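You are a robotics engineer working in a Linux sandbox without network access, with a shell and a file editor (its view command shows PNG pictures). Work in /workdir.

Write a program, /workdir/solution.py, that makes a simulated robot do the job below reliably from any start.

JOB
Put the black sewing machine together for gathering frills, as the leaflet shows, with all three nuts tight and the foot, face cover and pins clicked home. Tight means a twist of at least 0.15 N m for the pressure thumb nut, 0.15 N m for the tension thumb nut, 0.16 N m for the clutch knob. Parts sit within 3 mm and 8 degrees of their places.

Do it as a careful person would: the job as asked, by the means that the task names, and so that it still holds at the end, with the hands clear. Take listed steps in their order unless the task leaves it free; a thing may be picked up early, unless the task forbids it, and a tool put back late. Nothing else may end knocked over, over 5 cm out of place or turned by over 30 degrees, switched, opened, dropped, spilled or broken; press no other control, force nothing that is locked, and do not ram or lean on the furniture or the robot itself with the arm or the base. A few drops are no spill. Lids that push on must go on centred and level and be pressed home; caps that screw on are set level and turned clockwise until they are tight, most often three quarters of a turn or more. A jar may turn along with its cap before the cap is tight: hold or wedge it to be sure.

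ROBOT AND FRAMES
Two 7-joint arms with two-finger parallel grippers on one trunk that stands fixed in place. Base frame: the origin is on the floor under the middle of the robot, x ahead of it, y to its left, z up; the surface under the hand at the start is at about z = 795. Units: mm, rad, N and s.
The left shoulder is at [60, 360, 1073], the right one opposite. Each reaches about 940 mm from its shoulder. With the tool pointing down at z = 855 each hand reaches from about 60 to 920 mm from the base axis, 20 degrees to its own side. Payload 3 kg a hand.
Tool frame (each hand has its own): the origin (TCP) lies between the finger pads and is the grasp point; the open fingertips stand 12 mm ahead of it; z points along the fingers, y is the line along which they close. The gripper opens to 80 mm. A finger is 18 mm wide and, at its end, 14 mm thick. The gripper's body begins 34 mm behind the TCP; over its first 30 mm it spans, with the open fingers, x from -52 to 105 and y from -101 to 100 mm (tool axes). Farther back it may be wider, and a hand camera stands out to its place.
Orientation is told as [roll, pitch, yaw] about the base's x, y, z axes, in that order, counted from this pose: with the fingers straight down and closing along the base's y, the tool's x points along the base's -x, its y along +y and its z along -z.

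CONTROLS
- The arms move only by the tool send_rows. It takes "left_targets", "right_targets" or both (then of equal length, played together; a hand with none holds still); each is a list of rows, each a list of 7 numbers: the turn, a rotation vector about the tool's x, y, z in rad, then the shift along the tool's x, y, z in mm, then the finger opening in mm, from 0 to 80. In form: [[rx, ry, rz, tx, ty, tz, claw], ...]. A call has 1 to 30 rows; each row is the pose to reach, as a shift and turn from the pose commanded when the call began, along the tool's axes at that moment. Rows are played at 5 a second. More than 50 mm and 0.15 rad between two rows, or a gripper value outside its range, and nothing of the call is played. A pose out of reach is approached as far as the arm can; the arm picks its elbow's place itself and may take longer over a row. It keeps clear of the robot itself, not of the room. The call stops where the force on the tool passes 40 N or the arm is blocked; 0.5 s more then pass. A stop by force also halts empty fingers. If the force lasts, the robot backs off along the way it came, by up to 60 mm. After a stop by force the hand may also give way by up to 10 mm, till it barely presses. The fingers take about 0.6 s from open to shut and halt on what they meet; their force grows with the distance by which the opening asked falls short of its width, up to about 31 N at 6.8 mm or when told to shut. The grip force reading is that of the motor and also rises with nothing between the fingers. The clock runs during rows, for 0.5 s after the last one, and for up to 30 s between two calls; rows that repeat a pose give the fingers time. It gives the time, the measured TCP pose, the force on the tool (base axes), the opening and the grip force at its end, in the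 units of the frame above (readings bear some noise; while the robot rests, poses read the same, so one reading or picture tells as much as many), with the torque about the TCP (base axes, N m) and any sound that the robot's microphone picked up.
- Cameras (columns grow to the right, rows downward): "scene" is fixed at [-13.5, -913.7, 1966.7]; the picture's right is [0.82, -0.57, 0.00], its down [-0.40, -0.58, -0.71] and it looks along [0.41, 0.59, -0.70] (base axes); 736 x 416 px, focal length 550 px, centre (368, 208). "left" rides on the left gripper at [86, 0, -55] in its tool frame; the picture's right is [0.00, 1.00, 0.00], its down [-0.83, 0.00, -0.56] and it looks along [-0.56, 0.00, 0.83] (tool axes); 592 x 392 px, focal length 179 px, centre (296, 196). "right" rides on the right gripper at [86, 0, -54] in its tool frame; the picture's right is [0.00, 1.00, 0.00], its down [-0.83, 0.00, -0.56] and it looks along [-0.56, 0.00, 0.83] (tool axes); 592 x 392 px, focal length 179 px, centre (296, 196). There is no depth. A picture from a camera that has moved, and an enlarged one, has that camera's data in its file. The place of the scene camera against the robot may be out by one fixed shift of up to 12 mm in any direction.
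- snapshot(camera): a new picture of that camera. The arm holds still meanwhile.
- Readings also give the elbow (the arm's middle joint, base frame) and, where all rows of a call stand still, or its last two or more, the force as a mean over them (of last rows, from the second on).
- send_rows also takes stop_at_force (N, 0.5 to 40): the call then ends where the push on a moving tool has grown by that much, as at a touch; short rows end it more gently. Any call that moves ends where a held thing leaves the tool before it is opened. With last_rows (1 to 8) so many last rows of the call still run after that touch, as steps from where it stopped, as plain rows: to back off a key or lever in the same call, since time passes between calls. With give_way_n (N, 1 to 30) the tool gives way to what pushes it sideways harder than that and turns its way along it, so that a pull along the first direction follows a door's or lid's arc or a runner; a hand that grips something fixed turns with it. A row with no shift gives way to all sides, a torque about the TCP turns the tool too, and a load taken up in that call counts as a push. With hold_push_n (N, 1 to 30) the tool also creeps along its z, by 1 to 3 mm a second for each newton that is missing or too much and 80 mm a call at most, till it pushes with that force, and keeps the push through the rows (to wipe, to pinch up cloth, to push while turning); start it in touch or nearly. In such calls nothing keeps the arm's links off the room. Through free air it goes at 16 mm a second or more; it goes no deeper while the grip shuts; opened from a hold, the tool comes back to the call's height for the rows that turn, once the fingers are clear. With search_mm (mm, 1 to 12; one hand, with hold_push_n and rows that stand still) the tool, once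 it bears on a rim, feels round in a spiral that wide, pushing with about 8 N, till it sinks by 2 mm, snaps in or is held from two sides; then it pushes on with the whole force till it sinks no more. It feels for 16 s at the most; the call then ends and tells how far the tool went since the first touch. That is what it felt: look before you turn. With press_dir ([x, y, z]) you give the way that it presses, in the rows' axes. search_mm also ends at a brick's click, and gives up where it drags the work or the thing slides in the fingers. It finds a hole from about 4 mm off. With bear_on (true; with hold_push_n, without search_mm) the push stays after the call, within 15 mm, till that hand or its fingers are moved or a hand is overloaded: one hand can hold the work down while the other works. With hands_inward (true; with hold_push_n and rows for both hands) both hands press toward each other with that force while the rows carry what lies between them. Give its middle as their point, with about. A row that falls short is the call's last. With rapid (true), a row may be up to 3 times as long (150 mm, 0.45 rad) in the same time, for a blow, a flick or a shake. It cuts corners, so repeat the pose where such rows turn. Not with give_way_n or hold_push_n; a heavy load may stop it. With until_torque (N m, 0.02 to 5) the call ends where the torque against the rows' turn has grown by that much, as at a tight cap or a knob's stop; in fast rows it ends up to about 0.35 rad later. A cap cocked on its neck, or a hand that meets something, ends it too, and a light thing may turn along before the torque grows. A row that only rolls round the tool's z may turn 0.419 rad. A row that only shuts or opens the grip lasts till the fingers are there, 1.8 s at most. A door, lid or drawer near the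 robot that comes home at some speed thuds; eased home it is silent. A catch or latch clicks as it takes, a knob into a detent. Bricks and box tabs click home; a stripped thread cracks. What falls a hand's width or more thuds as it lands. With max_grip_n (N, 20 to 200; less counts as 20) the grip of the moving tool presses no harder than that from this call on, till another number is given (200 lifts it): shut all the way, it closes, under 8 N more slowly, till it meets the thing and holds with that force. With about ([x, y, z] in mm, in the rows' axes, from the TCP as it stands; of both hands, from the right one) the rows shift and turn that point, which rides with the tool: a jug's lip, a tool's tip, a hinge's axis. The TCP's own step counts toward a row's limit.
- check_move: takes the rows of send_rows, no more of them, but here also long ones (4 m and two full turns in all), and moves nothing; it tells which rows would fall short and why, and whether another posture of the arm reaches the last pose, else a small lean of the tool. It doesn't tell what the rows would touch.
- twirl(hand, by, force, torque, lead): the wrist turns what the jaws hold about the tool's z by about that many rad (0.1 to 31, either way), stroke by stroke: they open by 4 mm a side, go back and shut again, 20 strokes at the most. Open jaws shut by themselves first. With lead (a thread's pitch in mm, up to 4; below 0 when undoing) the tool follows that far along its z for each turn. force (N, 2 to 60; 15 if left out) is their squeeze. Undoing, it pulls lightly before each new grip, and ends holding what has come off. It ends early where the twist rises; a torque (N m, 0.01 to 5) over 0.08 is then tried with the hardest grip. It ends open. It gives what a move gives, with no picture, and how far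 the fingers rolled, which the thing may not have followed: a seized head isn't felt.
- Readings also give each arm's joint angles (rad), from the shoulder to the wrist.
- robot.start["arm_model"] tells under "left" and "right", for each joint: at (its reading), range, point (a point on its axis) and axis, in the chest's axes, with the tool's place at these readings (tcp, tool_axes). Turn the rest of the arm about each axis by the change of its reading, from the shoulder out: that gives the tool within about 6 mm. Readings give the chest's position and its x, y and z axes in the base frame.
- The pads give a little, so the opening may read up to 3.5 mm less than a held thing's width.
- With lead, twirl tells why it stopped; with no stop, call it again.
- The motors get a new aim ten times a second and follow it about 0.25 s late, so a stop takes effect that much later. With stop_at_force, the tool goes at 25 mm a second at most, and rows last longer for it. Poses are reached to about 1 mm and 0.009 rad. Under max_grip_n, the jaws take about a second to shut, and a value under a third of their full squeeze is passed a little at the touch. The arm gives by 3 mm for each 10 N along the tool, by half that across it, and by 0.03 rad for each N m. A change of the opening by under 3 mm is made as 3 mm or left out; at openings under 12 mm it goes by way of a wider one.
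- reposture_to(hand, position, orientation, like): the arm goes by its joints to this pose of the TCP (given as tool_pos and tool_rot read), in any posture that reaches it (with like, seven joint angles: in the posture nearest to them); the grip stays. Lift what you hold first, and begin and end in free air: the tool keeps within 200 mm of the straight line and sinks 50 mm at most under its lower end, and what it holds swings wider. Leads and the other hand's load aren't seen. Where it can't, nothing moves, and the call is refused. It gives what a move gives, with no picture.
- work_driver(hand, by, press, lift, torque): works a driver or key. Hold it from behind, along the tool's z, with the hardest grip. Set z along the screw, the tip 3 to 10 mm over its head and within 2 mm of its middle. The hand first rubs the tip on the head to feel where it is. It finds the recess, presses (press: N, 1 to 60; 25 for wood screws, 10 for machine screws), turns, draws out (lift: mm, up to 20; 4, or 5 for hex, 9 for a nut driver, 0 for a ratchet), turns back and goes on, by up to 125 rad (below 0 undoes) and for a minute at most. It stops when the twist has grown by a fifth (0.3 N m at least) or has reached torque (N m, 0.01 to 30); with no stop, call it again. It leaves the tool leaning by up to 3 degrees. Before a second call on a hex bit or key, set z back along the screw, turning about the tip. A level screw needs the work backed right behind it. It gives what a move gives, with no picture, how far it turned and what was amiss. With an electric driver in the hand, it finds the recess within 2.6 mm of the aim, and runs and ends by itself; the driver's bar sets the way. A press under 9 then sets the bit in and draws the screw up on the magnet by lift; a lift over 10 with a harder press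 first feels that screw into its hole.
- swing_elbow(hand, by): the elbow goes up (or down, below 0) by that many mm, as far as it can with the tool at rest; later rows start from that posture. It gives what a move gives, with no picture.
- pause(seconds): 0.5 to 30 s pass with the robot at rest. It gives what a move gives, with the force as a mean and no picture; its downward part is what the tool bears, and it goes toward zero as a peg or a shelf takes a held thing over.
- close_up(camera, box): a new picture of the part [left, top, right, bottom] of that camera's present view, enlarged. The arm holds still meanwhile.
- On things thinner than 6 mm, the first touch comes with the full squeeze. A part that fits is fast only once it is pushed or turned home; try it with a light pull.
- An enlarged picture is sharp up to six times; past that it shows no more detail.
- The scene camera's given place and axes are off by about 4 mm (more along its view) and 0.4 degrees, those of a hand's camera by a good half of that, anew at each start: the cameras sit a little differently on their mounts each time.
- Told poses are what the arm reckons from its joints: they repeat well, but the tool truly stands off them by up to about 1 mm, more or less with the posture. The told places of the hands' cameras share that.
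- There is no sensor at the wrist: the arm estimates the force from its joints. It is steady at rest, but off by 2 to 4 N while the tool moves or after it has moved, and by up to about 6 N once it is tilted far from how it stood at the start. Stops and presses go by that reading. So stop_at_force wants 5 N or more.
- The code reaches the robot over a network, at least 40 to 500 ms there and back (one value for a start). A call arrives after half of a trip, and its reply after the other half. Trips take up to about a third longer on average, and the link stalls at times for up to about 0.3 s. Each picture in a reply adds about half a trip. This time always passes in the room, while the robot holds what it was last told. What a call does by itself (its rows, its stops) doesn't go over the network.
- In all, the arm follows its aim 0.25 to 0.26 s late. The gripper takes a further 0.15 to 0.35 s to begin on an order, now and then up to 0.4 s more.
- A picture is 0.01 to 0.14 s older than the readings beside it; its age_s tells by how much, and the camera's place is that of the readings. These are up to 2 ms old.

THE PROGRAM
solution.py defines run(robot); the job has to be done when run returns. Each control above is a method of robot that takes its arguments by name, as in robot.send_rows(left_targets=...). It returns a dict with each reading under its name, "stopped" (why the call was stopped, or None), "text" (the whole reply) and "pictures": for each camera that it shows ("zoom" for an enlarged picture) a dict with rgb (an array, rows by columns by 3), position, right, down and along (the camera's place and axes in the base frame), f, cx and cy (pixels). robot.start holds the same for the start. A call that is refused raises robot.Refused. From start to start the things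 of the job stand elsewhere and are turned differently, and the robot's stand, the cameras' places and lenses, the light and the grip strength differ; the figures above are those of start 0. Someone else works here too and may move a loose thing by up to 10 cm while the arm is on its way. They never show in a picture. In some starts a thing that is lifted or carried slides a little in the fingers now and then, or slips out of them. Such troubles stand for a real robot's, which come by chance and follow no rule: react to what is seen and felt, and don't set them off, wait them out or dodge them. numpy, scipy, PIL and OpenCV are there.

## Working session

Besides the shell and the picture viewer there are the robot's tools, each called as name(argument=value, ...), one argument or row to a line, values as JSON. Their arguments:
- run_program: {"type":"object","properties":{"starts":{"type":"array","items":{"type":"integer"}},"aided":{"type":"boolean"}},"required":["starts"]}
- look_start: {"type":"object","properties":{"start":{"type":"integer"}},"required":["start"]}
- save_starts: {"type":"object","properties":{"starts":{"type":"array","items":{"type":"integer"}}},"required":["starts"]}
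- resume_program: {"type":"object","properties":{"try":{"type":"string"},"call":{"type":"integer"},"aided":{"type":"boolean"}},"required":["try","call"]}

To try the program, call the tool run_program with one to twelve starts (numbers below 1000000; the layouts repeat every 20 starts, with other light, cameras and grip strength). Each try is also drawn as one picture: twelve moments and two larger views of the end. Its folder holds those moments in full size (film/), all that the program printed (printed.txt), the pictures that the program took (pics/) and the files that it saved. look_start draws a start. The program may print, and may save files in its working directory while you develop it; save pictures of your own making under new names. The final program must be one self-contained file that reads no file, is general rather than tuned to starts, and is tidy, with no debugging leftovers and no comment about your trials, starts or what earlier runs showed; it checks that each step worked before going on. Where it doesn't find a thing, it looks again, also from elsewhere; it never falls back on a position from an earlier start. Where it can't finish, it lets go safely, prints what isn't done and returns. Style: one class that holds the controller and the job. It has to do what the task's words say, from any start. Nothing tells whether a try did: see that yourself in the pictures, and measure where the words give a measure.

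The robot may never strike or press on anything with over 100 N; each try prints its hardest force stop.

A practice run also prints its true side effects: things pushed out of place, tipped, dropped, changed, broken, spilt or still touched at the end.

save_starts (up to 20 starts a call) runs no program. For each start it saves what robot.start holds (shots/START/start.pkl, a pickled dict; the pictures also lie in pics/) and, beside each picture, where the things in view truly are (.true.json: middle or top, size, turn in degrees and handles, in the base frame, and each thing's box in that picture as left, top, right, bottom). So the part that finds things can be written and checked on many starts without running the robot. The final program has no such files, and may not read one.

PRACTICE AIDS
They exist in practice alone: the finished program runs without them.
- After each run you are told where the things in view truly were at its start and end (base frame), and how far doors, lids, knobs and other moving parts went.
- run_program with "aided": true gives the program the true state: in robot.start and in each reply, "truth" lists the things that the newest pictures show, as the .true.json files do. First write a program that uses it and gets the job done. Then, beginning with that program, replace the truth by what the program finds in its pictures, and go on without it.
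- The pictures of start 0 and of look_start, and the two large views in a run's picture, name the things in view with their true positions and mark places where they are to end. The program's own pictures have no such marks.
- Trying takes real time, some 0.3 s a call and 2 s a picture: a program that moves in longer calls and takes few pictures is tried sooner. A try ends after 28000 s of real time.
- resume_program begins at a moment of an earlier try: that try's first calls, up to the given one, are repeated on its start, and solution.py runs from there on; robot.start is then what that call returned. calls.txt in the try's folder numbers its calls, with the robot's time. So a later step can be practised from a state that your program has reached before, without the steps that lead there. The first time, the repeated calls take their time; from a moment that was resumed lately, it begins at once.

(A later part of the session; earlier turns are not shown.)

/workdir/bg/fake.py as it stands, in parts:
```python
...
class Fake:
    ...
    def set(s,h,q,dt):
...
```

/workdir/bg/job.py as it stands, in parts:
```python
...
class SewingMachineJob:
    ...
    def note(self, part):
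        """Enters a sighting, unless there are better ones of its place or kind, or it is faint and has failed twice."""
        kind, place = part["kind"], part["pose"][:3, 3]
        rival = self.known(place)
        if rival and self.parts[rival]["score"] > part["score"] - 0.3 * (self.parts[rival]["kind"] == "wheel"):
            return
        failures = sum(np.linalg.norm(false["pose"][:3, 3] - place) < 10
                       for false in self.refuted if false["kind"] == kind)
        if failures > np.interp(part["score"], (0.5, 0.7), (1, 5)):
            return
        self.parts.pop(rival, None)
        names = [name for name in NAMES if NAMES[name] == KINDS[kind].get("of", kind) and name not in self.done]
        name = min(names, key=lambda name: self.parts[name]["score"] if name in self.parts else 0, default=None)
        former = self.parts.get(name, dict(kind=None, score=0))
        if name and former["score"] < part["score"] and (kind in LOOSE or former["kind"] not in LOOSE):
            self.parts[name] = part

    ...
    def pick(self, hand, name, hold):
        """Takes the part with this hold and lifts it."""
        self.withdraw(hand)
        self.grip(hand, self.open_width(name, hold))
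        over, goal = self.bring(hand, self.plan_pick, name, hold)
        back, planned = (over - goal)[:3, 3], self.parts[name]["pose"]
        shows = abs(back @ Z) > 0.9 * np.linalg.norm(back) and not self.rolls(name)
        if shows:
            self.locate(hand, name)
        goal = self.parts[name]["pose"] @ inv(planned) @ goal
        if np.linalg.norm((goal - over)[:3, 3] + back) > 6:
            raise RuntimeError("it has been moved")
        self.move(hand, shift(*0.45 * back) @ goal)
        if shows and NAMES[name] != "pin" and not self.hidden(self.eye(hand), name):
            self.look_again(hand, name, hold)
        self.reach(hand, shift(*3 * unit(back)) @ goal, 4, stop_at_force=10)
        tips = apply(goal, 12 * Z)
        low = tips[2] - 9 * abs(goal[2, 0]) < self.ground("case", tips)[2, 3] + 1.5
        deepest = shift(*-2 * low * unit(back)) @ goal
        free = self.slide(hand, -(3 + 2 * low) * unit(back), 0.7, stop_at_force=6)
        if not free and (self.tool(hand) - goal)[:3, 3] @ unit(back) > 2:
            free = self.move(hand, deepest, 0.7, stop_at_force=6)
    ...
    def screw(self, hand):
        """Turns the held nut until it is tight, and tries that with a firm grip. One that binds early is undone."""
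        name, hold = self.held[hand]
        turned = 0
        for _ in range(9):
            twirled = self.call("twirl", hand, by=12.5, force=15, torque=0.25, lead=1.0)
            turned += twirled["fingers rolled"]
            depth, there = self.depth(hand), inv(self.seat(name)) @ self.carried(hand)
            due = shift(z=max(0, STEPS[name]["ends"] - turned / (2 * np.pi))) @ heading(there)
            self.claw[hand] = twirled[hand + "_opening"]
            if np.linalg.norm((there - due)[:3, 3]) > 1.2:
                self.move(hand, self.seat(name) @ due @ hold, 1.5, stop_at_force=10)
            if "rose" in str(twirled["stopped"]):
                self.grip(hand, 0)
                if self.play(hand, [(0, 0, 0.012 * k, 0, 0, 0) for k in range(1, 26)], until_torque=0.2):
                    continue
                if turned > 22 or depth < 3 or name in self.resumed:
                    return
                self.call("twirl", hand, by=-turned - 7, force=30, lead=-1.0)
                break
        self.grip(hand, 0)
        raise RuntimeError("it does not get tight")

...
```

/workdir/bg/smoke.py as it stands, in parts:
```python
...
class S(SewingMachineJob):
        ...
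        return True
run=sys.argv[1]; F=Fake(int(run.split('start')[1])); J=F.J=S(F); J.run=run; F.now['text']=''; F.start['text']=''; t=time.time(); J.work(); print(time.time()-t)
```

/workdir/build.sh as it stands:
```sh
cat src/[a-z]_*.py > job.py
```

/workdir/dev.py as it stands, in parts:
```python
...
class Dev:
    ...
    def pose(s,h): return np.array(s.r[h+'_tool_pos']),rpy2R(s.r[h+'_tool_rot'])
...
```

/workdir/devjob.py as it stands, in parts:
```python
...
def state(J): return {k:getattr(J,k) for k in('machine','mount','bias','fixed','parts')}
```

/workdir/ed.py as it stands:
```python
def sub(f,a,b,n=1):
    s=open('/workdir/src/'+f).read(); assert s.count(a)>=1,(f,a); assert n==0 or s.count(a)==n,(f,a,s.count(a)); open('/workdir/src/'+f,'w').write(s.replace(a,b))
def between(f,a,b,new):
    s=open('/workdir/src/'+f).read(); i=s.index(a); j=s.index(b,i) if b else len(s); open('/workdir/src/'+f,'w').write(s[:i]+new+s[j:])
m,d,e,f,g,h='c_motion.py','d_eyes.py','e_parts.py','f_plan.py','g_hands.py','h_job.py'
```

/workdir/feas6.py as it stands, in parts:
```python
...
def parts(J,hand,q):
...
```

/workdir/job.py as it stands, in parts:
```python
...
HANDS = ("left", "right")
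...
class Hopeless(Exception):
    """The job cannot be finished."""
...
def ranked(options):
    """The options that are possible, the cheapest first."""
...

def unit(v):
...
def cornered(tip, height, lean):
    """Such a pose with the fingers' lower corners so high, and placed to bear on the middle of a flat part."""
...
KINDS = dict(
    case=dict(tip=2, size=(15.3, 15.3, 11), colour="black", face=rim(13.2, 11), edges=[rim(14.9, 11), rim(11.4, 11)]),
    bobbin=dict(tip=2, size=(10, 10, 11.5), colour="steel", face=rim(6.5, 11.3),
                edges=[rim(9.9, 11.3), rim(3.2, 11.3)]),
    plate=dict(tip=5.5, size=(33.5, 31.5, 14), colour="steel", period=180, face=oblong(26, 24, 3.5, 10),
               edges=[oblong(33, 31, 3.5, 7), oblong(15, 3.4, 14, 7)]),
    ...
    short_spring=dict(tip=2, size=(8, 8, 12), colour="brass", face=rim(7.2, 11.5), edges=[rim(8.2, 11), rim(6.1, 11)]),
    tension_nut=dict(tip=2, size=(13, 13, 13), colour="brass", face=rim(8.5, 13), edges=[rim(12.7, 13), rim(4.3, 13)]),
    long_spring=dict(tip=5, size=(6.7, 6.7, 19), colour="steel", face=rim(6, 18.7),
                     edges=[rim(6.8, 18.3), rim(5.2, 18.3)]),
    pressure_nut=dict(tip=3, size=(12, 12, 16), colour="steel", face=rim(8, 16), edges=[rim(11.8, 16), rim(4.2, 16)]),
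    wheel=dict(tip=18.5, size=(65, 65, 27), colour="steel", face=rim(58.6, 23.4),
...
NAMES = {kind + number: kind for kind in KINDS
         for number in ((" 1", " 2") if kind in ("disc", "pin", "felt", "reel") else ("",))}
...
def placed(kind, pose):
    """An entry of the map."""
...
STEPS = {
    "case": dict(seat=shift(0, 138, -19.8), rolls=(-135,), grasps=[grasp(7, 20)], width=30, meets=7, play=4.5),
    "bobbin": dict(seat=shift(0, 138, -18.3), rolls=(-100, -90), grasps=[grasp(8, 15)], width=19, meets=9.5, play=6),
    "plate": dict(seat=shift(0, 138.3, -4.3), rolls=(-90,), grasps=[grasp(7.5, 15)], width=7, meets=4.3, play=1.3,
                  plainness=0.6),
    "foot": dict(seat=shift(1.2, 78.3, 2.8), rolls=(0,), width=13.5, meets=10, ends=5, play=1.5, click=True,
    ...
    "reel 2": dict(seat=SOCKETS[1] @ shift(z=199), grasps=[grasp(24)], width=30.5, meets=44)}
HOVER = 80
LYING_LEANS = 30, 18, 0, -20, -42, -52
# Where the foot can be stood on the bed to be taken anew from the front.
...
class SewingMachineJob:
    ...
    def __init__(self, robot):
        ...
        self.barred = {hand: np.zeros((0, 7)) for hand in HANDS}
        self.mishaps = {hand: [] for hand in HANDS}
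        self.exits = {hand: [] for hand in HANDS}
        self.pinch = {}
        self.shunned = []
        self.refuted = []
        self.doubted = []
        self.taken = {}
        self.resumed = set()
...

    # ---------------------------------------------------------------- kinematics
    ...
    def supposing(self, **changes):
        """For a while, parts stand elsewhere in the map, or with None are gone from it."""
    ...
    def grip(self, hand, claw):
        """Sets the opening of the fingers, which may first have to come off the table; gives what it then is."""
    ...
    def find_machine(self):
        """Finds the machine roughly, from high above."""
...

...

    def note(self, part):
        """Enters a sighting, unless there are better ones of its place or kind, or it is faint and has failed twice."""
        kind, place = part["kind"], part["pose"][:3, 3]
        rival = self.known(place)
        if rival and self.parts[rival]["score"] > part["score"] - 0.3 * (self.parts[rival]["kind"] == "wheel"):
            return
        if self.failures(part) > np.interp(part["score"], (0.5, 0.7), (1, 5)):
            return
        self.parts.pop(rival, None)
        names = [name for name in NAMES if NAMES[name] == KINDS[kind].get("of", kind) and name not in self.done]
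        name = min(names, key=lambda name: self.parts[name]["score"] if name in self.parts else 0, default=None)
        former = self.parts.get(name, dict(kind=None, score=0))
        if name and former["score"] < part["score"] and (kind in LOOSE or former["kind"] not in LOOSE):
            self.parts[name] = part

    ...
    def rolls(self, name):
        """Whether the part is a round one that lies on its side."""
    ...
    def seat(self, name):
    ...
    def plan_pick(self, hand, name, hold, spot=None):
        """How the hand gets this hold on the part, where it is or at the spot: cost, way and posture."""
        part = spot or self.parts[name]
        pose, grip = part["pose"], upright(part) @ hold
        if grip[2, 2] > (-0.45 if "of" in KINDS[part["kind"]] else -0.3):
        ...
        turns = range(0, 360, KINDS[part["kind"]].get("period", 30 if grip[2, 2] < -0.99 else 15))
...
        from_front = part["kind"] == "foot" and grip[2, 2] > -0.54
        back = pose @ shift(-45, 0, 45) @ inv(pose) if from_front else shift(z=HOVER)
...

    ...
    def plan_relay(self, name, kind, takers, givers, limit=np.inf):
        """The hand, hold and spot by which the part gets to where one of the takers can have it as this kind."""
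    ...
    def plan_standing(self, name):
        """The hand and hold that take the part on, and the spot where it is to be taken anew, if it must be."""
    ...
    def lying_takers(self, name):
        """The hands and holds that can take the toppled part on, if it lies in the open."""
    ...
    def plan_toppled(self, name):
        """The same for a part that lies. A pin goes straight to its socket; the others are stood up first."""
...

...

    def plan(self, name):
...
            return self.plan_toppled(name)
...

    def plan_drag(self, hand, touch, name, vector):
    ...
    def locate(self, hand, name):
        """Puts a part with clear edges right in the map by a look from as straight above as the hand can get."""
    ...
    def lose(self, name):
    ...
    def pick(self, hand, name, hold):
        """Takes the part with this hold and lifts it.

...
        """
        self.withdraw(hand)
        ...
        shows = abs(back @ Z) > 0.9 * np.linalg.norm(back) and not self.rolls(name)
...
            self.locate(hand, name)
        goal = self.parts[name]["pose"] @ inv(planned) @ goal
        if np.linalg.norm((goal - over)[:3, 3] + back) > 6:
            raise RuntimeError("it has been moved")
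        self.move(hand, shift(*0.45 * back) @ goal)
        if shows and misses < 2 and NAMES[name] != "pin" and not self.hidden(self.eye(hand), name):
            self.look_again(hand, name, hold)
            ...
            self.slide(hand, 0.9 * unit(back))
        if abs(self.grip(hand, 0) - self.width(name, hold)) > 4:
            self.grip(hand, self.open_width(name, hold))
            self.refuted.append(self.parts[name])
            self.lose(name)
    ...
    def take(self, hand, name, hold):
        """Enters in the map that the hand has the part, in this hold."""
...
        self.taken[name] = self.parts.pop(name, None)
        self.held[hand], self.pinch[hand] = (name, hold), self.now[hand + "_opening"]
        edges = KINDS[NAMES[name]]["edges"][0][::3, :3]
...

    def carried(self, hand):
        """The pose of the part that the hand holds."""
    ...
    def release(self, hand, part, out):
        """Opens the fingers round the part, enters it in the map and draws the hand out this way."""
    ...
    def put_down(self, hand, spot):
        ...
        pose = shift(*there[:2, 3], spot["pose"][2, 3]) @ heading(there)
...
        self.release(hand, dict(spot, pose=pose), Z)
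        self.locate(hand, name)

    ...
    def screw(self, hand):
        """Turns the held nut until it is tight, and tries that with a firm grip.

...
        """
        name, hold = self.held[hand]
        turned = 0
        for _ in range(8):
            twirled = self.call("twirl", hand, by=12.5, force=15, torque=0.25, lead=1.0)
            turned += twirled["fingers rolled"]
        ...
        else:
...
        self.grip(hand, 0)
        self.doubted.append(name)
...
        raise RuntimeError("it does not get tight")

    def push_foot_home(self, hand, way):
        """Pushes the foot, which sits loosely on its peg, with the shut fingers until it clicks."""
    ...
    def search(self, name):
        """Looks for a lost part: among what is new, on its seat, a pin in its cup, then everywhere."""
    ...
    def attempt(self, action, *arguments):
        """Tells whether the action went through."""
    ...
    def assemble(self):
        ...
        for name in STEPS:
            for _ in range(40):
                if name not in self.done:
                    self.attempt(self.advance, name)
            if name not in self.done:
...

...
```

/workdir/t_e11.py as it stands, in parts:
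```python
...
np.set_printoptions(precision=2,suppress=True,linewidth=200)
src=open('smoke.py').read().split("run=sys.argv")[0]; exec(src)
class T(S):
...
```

```bash
cd /workdir; python3 - <<'E'
from ed import *
sub(m,"        self.resumed = set()\n","        self.resumed = set()\n        self.upside_down = set()\n        self.crowns = {}\n")
sub(e,'''    def note(self, part):''','''    def failures(self, part):
        """How often a part of this kind has proved not to be at this place."""
        return sum(np.linalg.norm((false["pose"] - part["pose"])[:3, 3]) < 10
                   for false in self.refuted if false["kind"] == part["kind"])

    def note(self, part):''')
sub(e,'''        failures = sum(np.linalg.norm(false["pose"][:3, 3] - place) < 10
                       for false in self.refuted if false["kind"] == kind)
        if failures > np.interp''','''        if self.failures(part) > np.interp''')
sub(f,'''        from_front = part["kind"] == "foot"''','''        if not spot and name in self.crowns and self.rolls(name):
            turns = [0 if pose[:3, 0] @ self.crowns[name] > 0 else 180]
        from_front = part["kind"] == "foot"''')
sub(f,'''    def plan(self, name):
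        return self.plan_standing(name) if self.parts[name]["kind"] == NAMES[name] else self.plan_toppled(name)
''','''    def plan_laying(self, name):
        """The relay that lays a nut that stands on its head on its side, to be stood up from there."""
        model, lying = KINDS[NAMES[name]], "lying " + NAMES[name]
        holds = [cornered(model["tip"], model["size"][2], lean) for lean in (30, -30, 45, -45)]
        holds = [hold for hold in holds if (KINDS[lying]["upright"] @ hold)[2, 2] < -0.45]
        givers = ranked((self.plan_pick(hand, name, hold)[0], hand, hold) for hand in HANDS for hold in holds)
        with self.supposing(**{name: placed(lying, self.parts[name]["pose"])}):
            takers = self.lying_takers(name)
        return self.plan_relay(name, lying, takers, givers)

    def plan(self, name):
        if self.parts[name]["kind"] != NAMES[name]:
            return self.plan_toppled(name)
        return name in self.upside_down and self.plan_laying(name) or self.plan_standing(name)
''')
sub(g,'''        """Takes the part with this hold and lifts it."""''','''        """Takes the part with this hold and lifts it.

        Where close looks keep missing a part that others show, as when it is cocked or half hidden, the fingers tell.
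        """''')
sub(g,'''        if shows:
            self.locate(hand, name)
        goal = self''','''        misses = self.failures(self.parts[name])
        if shows and misses < 3:
            self.locate(hand, name)
        goal = self''')
sub(g,'''        if shows and NAMES[name] != "pin" and not''','''        if shows and misses < 2 and NAMES[name] != "pin" and not''')
sub(g,'''        self.taken[name] = self.parts.pop(name, None)
''','''        if name in self.parts and self.rolls(name):
            self.upside_down.discard(name)
        self.crowns.pop(name, None)
        self.taken[name] = self.parts.pop(name, None)
''')
sub(g,'''        self.release(hand, dict(spot, pose=pose), Z)
''','''        if name in self.upside_down and spot["kind"] != NAMES[name]:
            self.crowns[name] = -self.carried(hand)[:3, 2]
        self.release(hand, dict(spot, pose=pose), Z)
''')
sub(g,'''        """Turns the held nut until it is tight, and tries that with a firm grip. One that binds early is undone."""
''','''        """Turns the held nut until it is tight, and tries that with a firm grip.

        One that binds early is undone. One that never catches the thread is to be turned over.
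        """
''')
sub(g,"        for _ in range(9):\n            twirled","        for _ in range(8):\n            twirled")
sub(g,'''                break
        self.grip(hand, 0)
        raise RuntimeError("it does not get tight")''','''                break
        else:
            if "lying " + name in KINDS:
                self.upside_down.add(name)
        self.grip(hand, 0)
        self.doubted.append(name)
        if self.doubted.count(name) > 4:
            raise Hopeless(f"the {name} does not get tight")
        raise RuntimeError("it does not get tight")''')
E
sh build.sh; awk 'length>120' job.py; cat > t_flip.py <<'E'
import sys
src=open('smoke.py').read().split("run=sys.argv[1]")[0]; exec(src)
for run,name in (('035_start294','pressure_nut'),('035_start288','tension_nut'),('035_start299','pressure_nut')):
    F=Fake(int(run.split('start')[1])); J=F.J=S(F); J.run=run; F.now['text']=''; F.start['text']=''; J.find_machine()
    for n in list(STEPS)[:list(STEPS).index(name)]: J.done.append(n); J.parts[n]=placed(NAMES[n],J.seat(n))
    J.inspect=lambda n:None; state=dict(n=0,top=None)
    def screw(hand):
        state['n']+=1
        if state['n']==1: J.upside_down.add(name); state['top']=-Z; raise RuntimeError('does not get tight')
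        print('true top in held frame',state['top'].round(2))
    J.screw=screw
    take,let=J.take,J.let_go
    def t(hand,n,hold):
        take(hand,n,hold)
        if n==name and state['top'] is not None: state['top']=J.carried(hand)[:3,:3].T@state['top']
    def l(hand,part):
        if J.held[hand][0]==name and state['top'] is not None:
            w=J.carried(hand)[:3,:3]@state['top']; print(' put',part and part['kind'],w.round(2))
            state['top']=unit(w*(1,1,0)) if abs(w[2])<0.5 else np.sign(w[2])*Z
        let(hand,part)
    J.take,J.let_go=t,l; t0=time.time()
    for _ in range(10):
        if name not in J.done: J.attempt(J.advance,name)
    print(run,name in J.done,J.upside_down,J.crowns,round(time.time()-t0))
E
timeout 200 python3 t_flip.py
```

```text
pick pressure_nut right
pick pressure_nut left
!! ('pressure_nut',) does not get tight
 put pressure_nut [-0. -0. -1.]
pick pressure_nut left
 put lying pressure_nut [ 0.95 -0.   -0.31]
pick pressure_nut left
 put lying pressure_nut [1. 0. 0.]
pick pressure_nut left
 put pressure_nut [-0.08 -0.3  -0.95]
pick pressure_nut left
true top in held frame [-0.  0. -1.]
 put pressure_nut [ 0.  0. -1.]
035_start294 True set() {} 45
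pick tension_nut left
!! ('tension_nut',) does not get tight
 put tension_nut [ 0. -0. -1.]
pick tension_nut left
 put lying tension_nut [ 0.95 -0.   -0.31]
pick tension_nut left
 put tension_nut [ 0.31 -0.    0.95]
pick tension_nut left
true top in held frame [0. 0. 1.]
 put tension_nut [-1. -0.  0.]
035_start288 True set() {} 20
pick pressure_nut right
pick pressure_nut left
!! ('pressure_nut',) does not get tight
 put pressure_nut [ 0. -0. -1.]
pick pressure_nut left
 put lying pressure_nut [ 0.95 -0.   -0.31]
pick pressure_nut right
 put pressure_nut [ 0.31 -0.    0.95]
pick pressure_nut left
true top in held frame [-0. -0.  1.]
 put pressure_nut [ 0. -0.  1.]
035_start299 True set() {} 13
```

```bash
cd /workdir; grep -h -A3 "pick pin . . lean[6-9]" runs/0[23]*/trace.txt | grep "fit pin" | sed -E 's/\(([^ ]+) ([^ ]+) ([^ |]+)\|[^)]*\)/(\3)/g' | cut -c1-150; echo; grep "pin" runs/035_start302/trace.txt | sed -n 6,60p | cut -c1-260
```

```text
#883 1408s    fit pin 1 r stop(10.8) S3(5.2)snap P(-4.3) free(34.1)
#391 568s    fit pin 1 l stop(10.5) S3(4.0) stop(3.9) P(-16.7)snap free(33.8)
#755 1324s    fit pin 1 r stop(14.9) S3(8.2) stop(8.3) P(-7.0)snap free(34.6)
#400 743s    fit pin 1 r stop(11.9) S3(11.0) stop(11.2) S5(10.6) stop(10.6) stop(17.7) S3(10.9) stop(10.9) stop(17.4) S3(10.8) stop(10.7) stop(17.2) S
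#470 850s    fit pin 1 r free(-0.8) P(-17.7)snap free(34.3)
#1028 2568s    fit pin 2 l stop(11.5) S3(5.9)snap P(-17.3) free(33.9)
#423 978s    fit pin 2 l stop(9.2) S3(3.0) stop(1.6) P(-4.0)snap free(33.6)
#137 271s    fit pin 1 l stop(11.5) S3(9.1) stop(7.7) P(-5.0)snap free(34.2)
#253 544s    fit pin 1 r stop(4.1) P(-16.1)snap free(33.9)
#398 816s    fit pin 2 r stop(1.5) P(-4.7)snap free(33.8)
#193 417s    fit pin 1 l stop(11.5) S3(9.0) stop(6.9) P(2.0)snap free(33.9)
#139 290s    fit pin 1 l stop(12.8) S3(10.4) stop(5.6)snap P(-5.2) free(34.6)
#215 452s    fit pin 2 r stop(12.5) S3(7.9) stop(5.4)snap P(-5.9) free(34.7)
#354 854s    fit pin 2 r stop(15.0) S3(9.4)snap P(-15.8) free(34.5)
#1129 1977s    fit pin 2 r stop(18.0) S3(11.6) stop(11.4) S5(8.1) stop(8.5) P(0.1)snap free(34.1)
#514 1026s    fit pin 2 l stop(11.8) S3(9.7) stop(9.8) S5(9.1) stop(6.8)snap P(-8.9) free(33.3)
#207 375s    fit pin 2 l stop(16.1) S3(1.5) stop(1.4) P(-9.6) P(-21.1) P(-21.2) P(-21.2)
#260 475s    fit pin 2 r stop(6.3) P(-12.4) P(-20.1) P(-20.1) P(-20.1)
#305 559s    fit pin 2 r stop(8.2) P(-8.2) P(-21.6) P(-21.6) P(-21.6)
#343 631s    fit pin 2 r stop(7.8) P(-13.5) P(-20.8) P(-20.8) P(-20.8)
#251 487s    fit pin 2 l stop(11.4) S3(5.8)snap P(-3.9) free(34.6)

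#189 339s pick pin 2 l lean90 [244.7, 83.0, -60.3] o 4.4
#207 375s    fit pin 2 l stop(-0.3 0.0 16.1|1 1 -1) S3(0.0 -1.5 1.5|1 -0 1) stop(-0.2 -1.6 1.4|1 -0 1) P(3.1 -1.8 -9.6|2 2 22) P(3.6 -1.9 -21.1|4 0 27) P(3.5 -1.9 -21.2|3 1 30) P(3.5 -1.9 -21.2|3 2 30)
#207 375s !! advance pin 2 RuntimeError it did not click home
#226 408s    put pin 2 [26.1, -334.2, -60.3]
#242 443s pick pin 2 r lean90 [6.4, -353.3, -60.3] o 4.4
#260 475s    fit pin 2 r stop(2.1 -0.3 6.3|-0 -1 0) P(5.3 -1.2 -12.4|-0 -3 17) P(5.0 -0.8 -20.1|-2 -7 29) P(5.1 -0.7 -20.1|-2 -8 31) P(5.0 -0.7 -20.1|-3 -8 31)
#260 475s !! advance pin 2 RuntimeError it did not click home
#265 486s !! advance pin 2 RuntimeError it slipped out of the fingers
#265 486s >> search pin 2 [119.2, -367.7, 134.1]
#272 499s >> found lying pin [135.1, -273.5, -60.3] 0.63 
#288 530s pick pin 2 r lean90 [134.0, -272.2, -60.3] o 4.4
#305 559s    fit pin 2 r stop(1.5 -0.5 8.2|-1 -0 -1) P(4.0 -0.2 -8.2|-1 -5 18) P(3.2 0.3 -21.6|-5 -8 30) P(3.2 0.3 -21.6|-5 -8 30) P(3.2 0.3 -21.6|-5 -8 30)
#305 559s !! advance pin 2 RuntimeError it did not click home
#309 568s !! advance pin 2 RuntimeError it slipped out of the fingers
#309 568s >> search pin 2 [76.4, -304.6, 192.9]
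#314 573s >> found lying pin [20.5, -304.6, -60.3] 0.88 
#326 600s pick pin 2 r lean90 [20.9, -303.1, -60.3] o 4.4
#343 631s    fit pin 2 r stop(2.3 -0.7 7.8|0 -1 -1) P(5.2 -0.9 -13.5|-0 -4 16) P(5.0 -0.7 -20.8|-3 -7 31) P(5.0 -0.7 -20.8|-3 -8 31) P(5.0 -0.7 -20.8|-3 -8 31)
#343 631s !! advance pin 2 RuntimeError it did not click home
#343 631s == RESULT pin 2 False 421
#360 661s    put pin 2 [25.8, -334.7, -60.3]
#374 686s pick pin 1 l lean0 [189.3, 352.8, -58.7] [0.71 1.4 0d] o 5.2
#378 692s == dropped pin 1 [108.7, -9.6, 182.3]
#378 692s !! advance pin 1 RuntimeError dropped
#378 692s >> search pin 1 [108.7, -9.6, 182.3]
#404 759s >> found pin [190.2, 351.7, -58.7] 0.71 
#417 784s pick pin 1 l lean0 [190.2, 351.7, -58.7] [0.98 1.0 0d] o 19.2
#417 784s !! advance pin 1 RuntimeError the fingers did not get it
#417 784s >> search pin 1 [108.7, -9.6, 182.3]
#454 863s >> found pin [107.7, -9.2, -60.3] 0.63 
#467 887s pick pin 1 l lean30 [107.7, -9.2, -60.3] [0.72 0.9 0d] o 5.2
#481 916s    put pin 1 [-175.4, -35.7, -60.3] [0.63 0.9 0d]
#494 934s pick pin 1 l lean0 [-175.4, -35.7, -60.3] [0.64 0.4 0d] o 5.2
#505 961s    fit pin 1 l free(0.5 0.3 -0.0|-0 2 5) P(2.0 0.3 -3.6|-4 4 27) P(2.3 0.2 -3.7|-3 4 29) P(1.9 0.0 -19.0|-1 5 22) P(2.1 0.3 -31.7|-6 7 30)
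#505 961s !! advance pin 1 RuntimeError it did not click home
#517 983s !! advance pin 1 RuntimeError it is not where it was
#517 983s == RESULT pin 1 False 415
```

```bash
cd /workdir; python3 - <<'E'
from ed import *
sub(g,'''        misses = self.failures(self.parts[name])
''','''        misses = self.failures(self.parts[name]) if self.parts[name]["score"] > 0.55 else 0
''')
sub(g,'''        if np.linalg.norm((goal - over)[:3, 3] + back) > 6:
''','''        if np.linalg.norm((goal - over)[:3, 3] + back) > 6:
            if self.parts[name]["score"] < 0.48:
                self.lose(name)
''')
E
sh build.sh; awk 'length>120' job.py; python3 - <<'E'
import re
s=open('job.py').read()
for n in set(re.findall(r'def (\w+)',s))|set(re.findall(r'^([A-Z_]+) =',s,re.M))|set(re.findall(r'self\.(\w+) = ',s)):
    if len(re.findall(r'\b'+n+r'\b',s))<2: print('unused',n)
print(re.findall(r'^import.*|^from.*',s,re.M)); print([l for l in s.split('\n') if re.search(r'open\(|pickle|trial|start \d|TODO',l)])
E
grep -h -o "\[0\.[0-9]* [0-9.]* [0-9]*d\]" runs/03[45]*/trace.txt | tr -d '[]d' | awk '$2>6{print $1,$2}' | sort | tr '\n' ';'; head -30 job.py; (timeout 250 python3 smoke.py 035_start299 2>&1 | tail -3) & timeout 250 python3 smoke.py 035_start288 2>&1 | tail -3; wait
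```

```text
unused __init__
['from contextlib import contextmanager', 'from functools import cache', 'from itertools import pairwise, product', 'import cv2', 'import numpy as np', 'from scipy import ndimage', 'from scipy.optimize import least_squares, linear_sum_assignment', 'from scipy.sparse.csgraph import dijkstra', 'from scipy.spatial.transform import Rotation']
['    def way_into_the_open(self, name):', '        elif self.parts[name]["score"] > 0.6 and (way := self.way_into_the_open(name)):', '        if not self.make_room(name) and (way := self.way_into_the_open(name)):']
0.35 28.2;0.36 10.0;0.36 27.5;0.36 28.9;0.37 14.0;0.38 14.7;0.39 14.0;0.40 13.7;0.40 8.1;0.43 6.3;0.43 8.1;0.48 13.0;0.48 13.0;0.50 16.9;0.50 8.1;0.51 6.6;0.52 6.7;0.54 6.2;0.61 6.9;0.63 6.8;0.68 7.0;0.77 6.9;0.79 19.1;"""Sets up the black sewing machine for gathering frills, in the order of the leaflet.

Units are mm, rad and N. A pose is a 4 x 4 matrix. The machine's frame has its origin in the
middle of the bed's top, x to the back, y toward the needle end and z up.
"""
from contextlib import contextmanager
from functools import cache
from itertools import pairwise, product

import cv2
import numpy as np
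from scipy import ndimage
from scipy.optimize import least_squares, linear_sum_assignment
from scipy.sparse.csgraph import dijkstra
from scipy.spatial.transform import Rotation

X, Y, Z = np.eye(3)
HANDS = ("left", "right")
DOWN = np.diag([-1.0, 1.0, -1.0, 1.0])


class Hopeless(Exception):
    """The job cannot be finished."""


def other(hand):
    return HANDS[hand == "left"]


def cheapest(option):
pick reel 2 left
The machine is put together.
53.68429183959961
pick reel 2 right
The machine is put together.
80.8287718296051
```

```bash
cd /workdir; python3 - <<'E'
from ed import *
sub(h,'''            for _ in range(40):
                if name not in self.done:
''','''            deadline = self.now["time"] + PATIENCE
            for _ in range(40):
                if name not in self.done and self.now["time"] < deadline:
''')
sub('src/b_steps.py','HOVER = 80\n','# How many seconds one step may take before it is given up.\nPATIENCE = 1800\nHOVER = 80\n')
E
sh build.sh; cp job.py solution.py; cp -r src src_036; cp solution.py final_036.py; timeout 250 python3 smoke.py 035_start299 2>&1 | tail -2; tail -5 solution.py
```

```text
                                  ^^^^^^^^
NameError: name 'PATIENCE' is not defined
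        print("Not done: " + ", ".join(left) if left else "The machine is put together.")


def run(robot):
    SewingMachineJob(robot).work()
Traceback (most recent call last):
  File "<stdin>", line 8, in <module>
  File "/workdir/ed.py", line 2, in sub
    s=open('/workdir/src/'+f).read(); assert s.count(a)>=1,(f,a); assert n==0 or s.count(a)==n,(f,a,s.count(a)); open('/workdir/src/'+f,'w').write(s.replace(a,b))
      ~~~~^^^^^^^^^^^^^^^^^^^
FileNotFoundError: [Errno 2] No such file or directory: '/workdir/src/src/b_steps.py'
```

```bash
cd /workdir; python3 - <<'E'
from ed import *
sub('b_steps.py','HOVER = 80\n','HOVER = 80\n# How many seconds one step may take before it is given up.\nPATIENCE = 1800\n')
E
sh build.sh; cp job.py solution.py; rm -r src_036; cp -r src src_036; cp solution.py final_036.py; python3 - <<'E'
import symtable,builtins,job
def walk(t):
    for s in t.get_symbols():
        if s.is_global() and s.is_referenced() and not hasattr(job,s.get_name()) and not hasattr(builtins,s.get_name()): print('undefined',s.get_name())
    for c in t.get_children(): walk(c)
walk(symtable.symtable(open('job.py').read(),'job','exec'))
E
timeout 250 python3 smoke.py 035_start299 2>&1 | tail -2
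```

```text
undefined y
undefined z
undefined x
undefined k
undefined kind
undefined number
undefined side
undefined lean
undefined angle
undefined yaw
The machine is put together.
79.61691546440125
```

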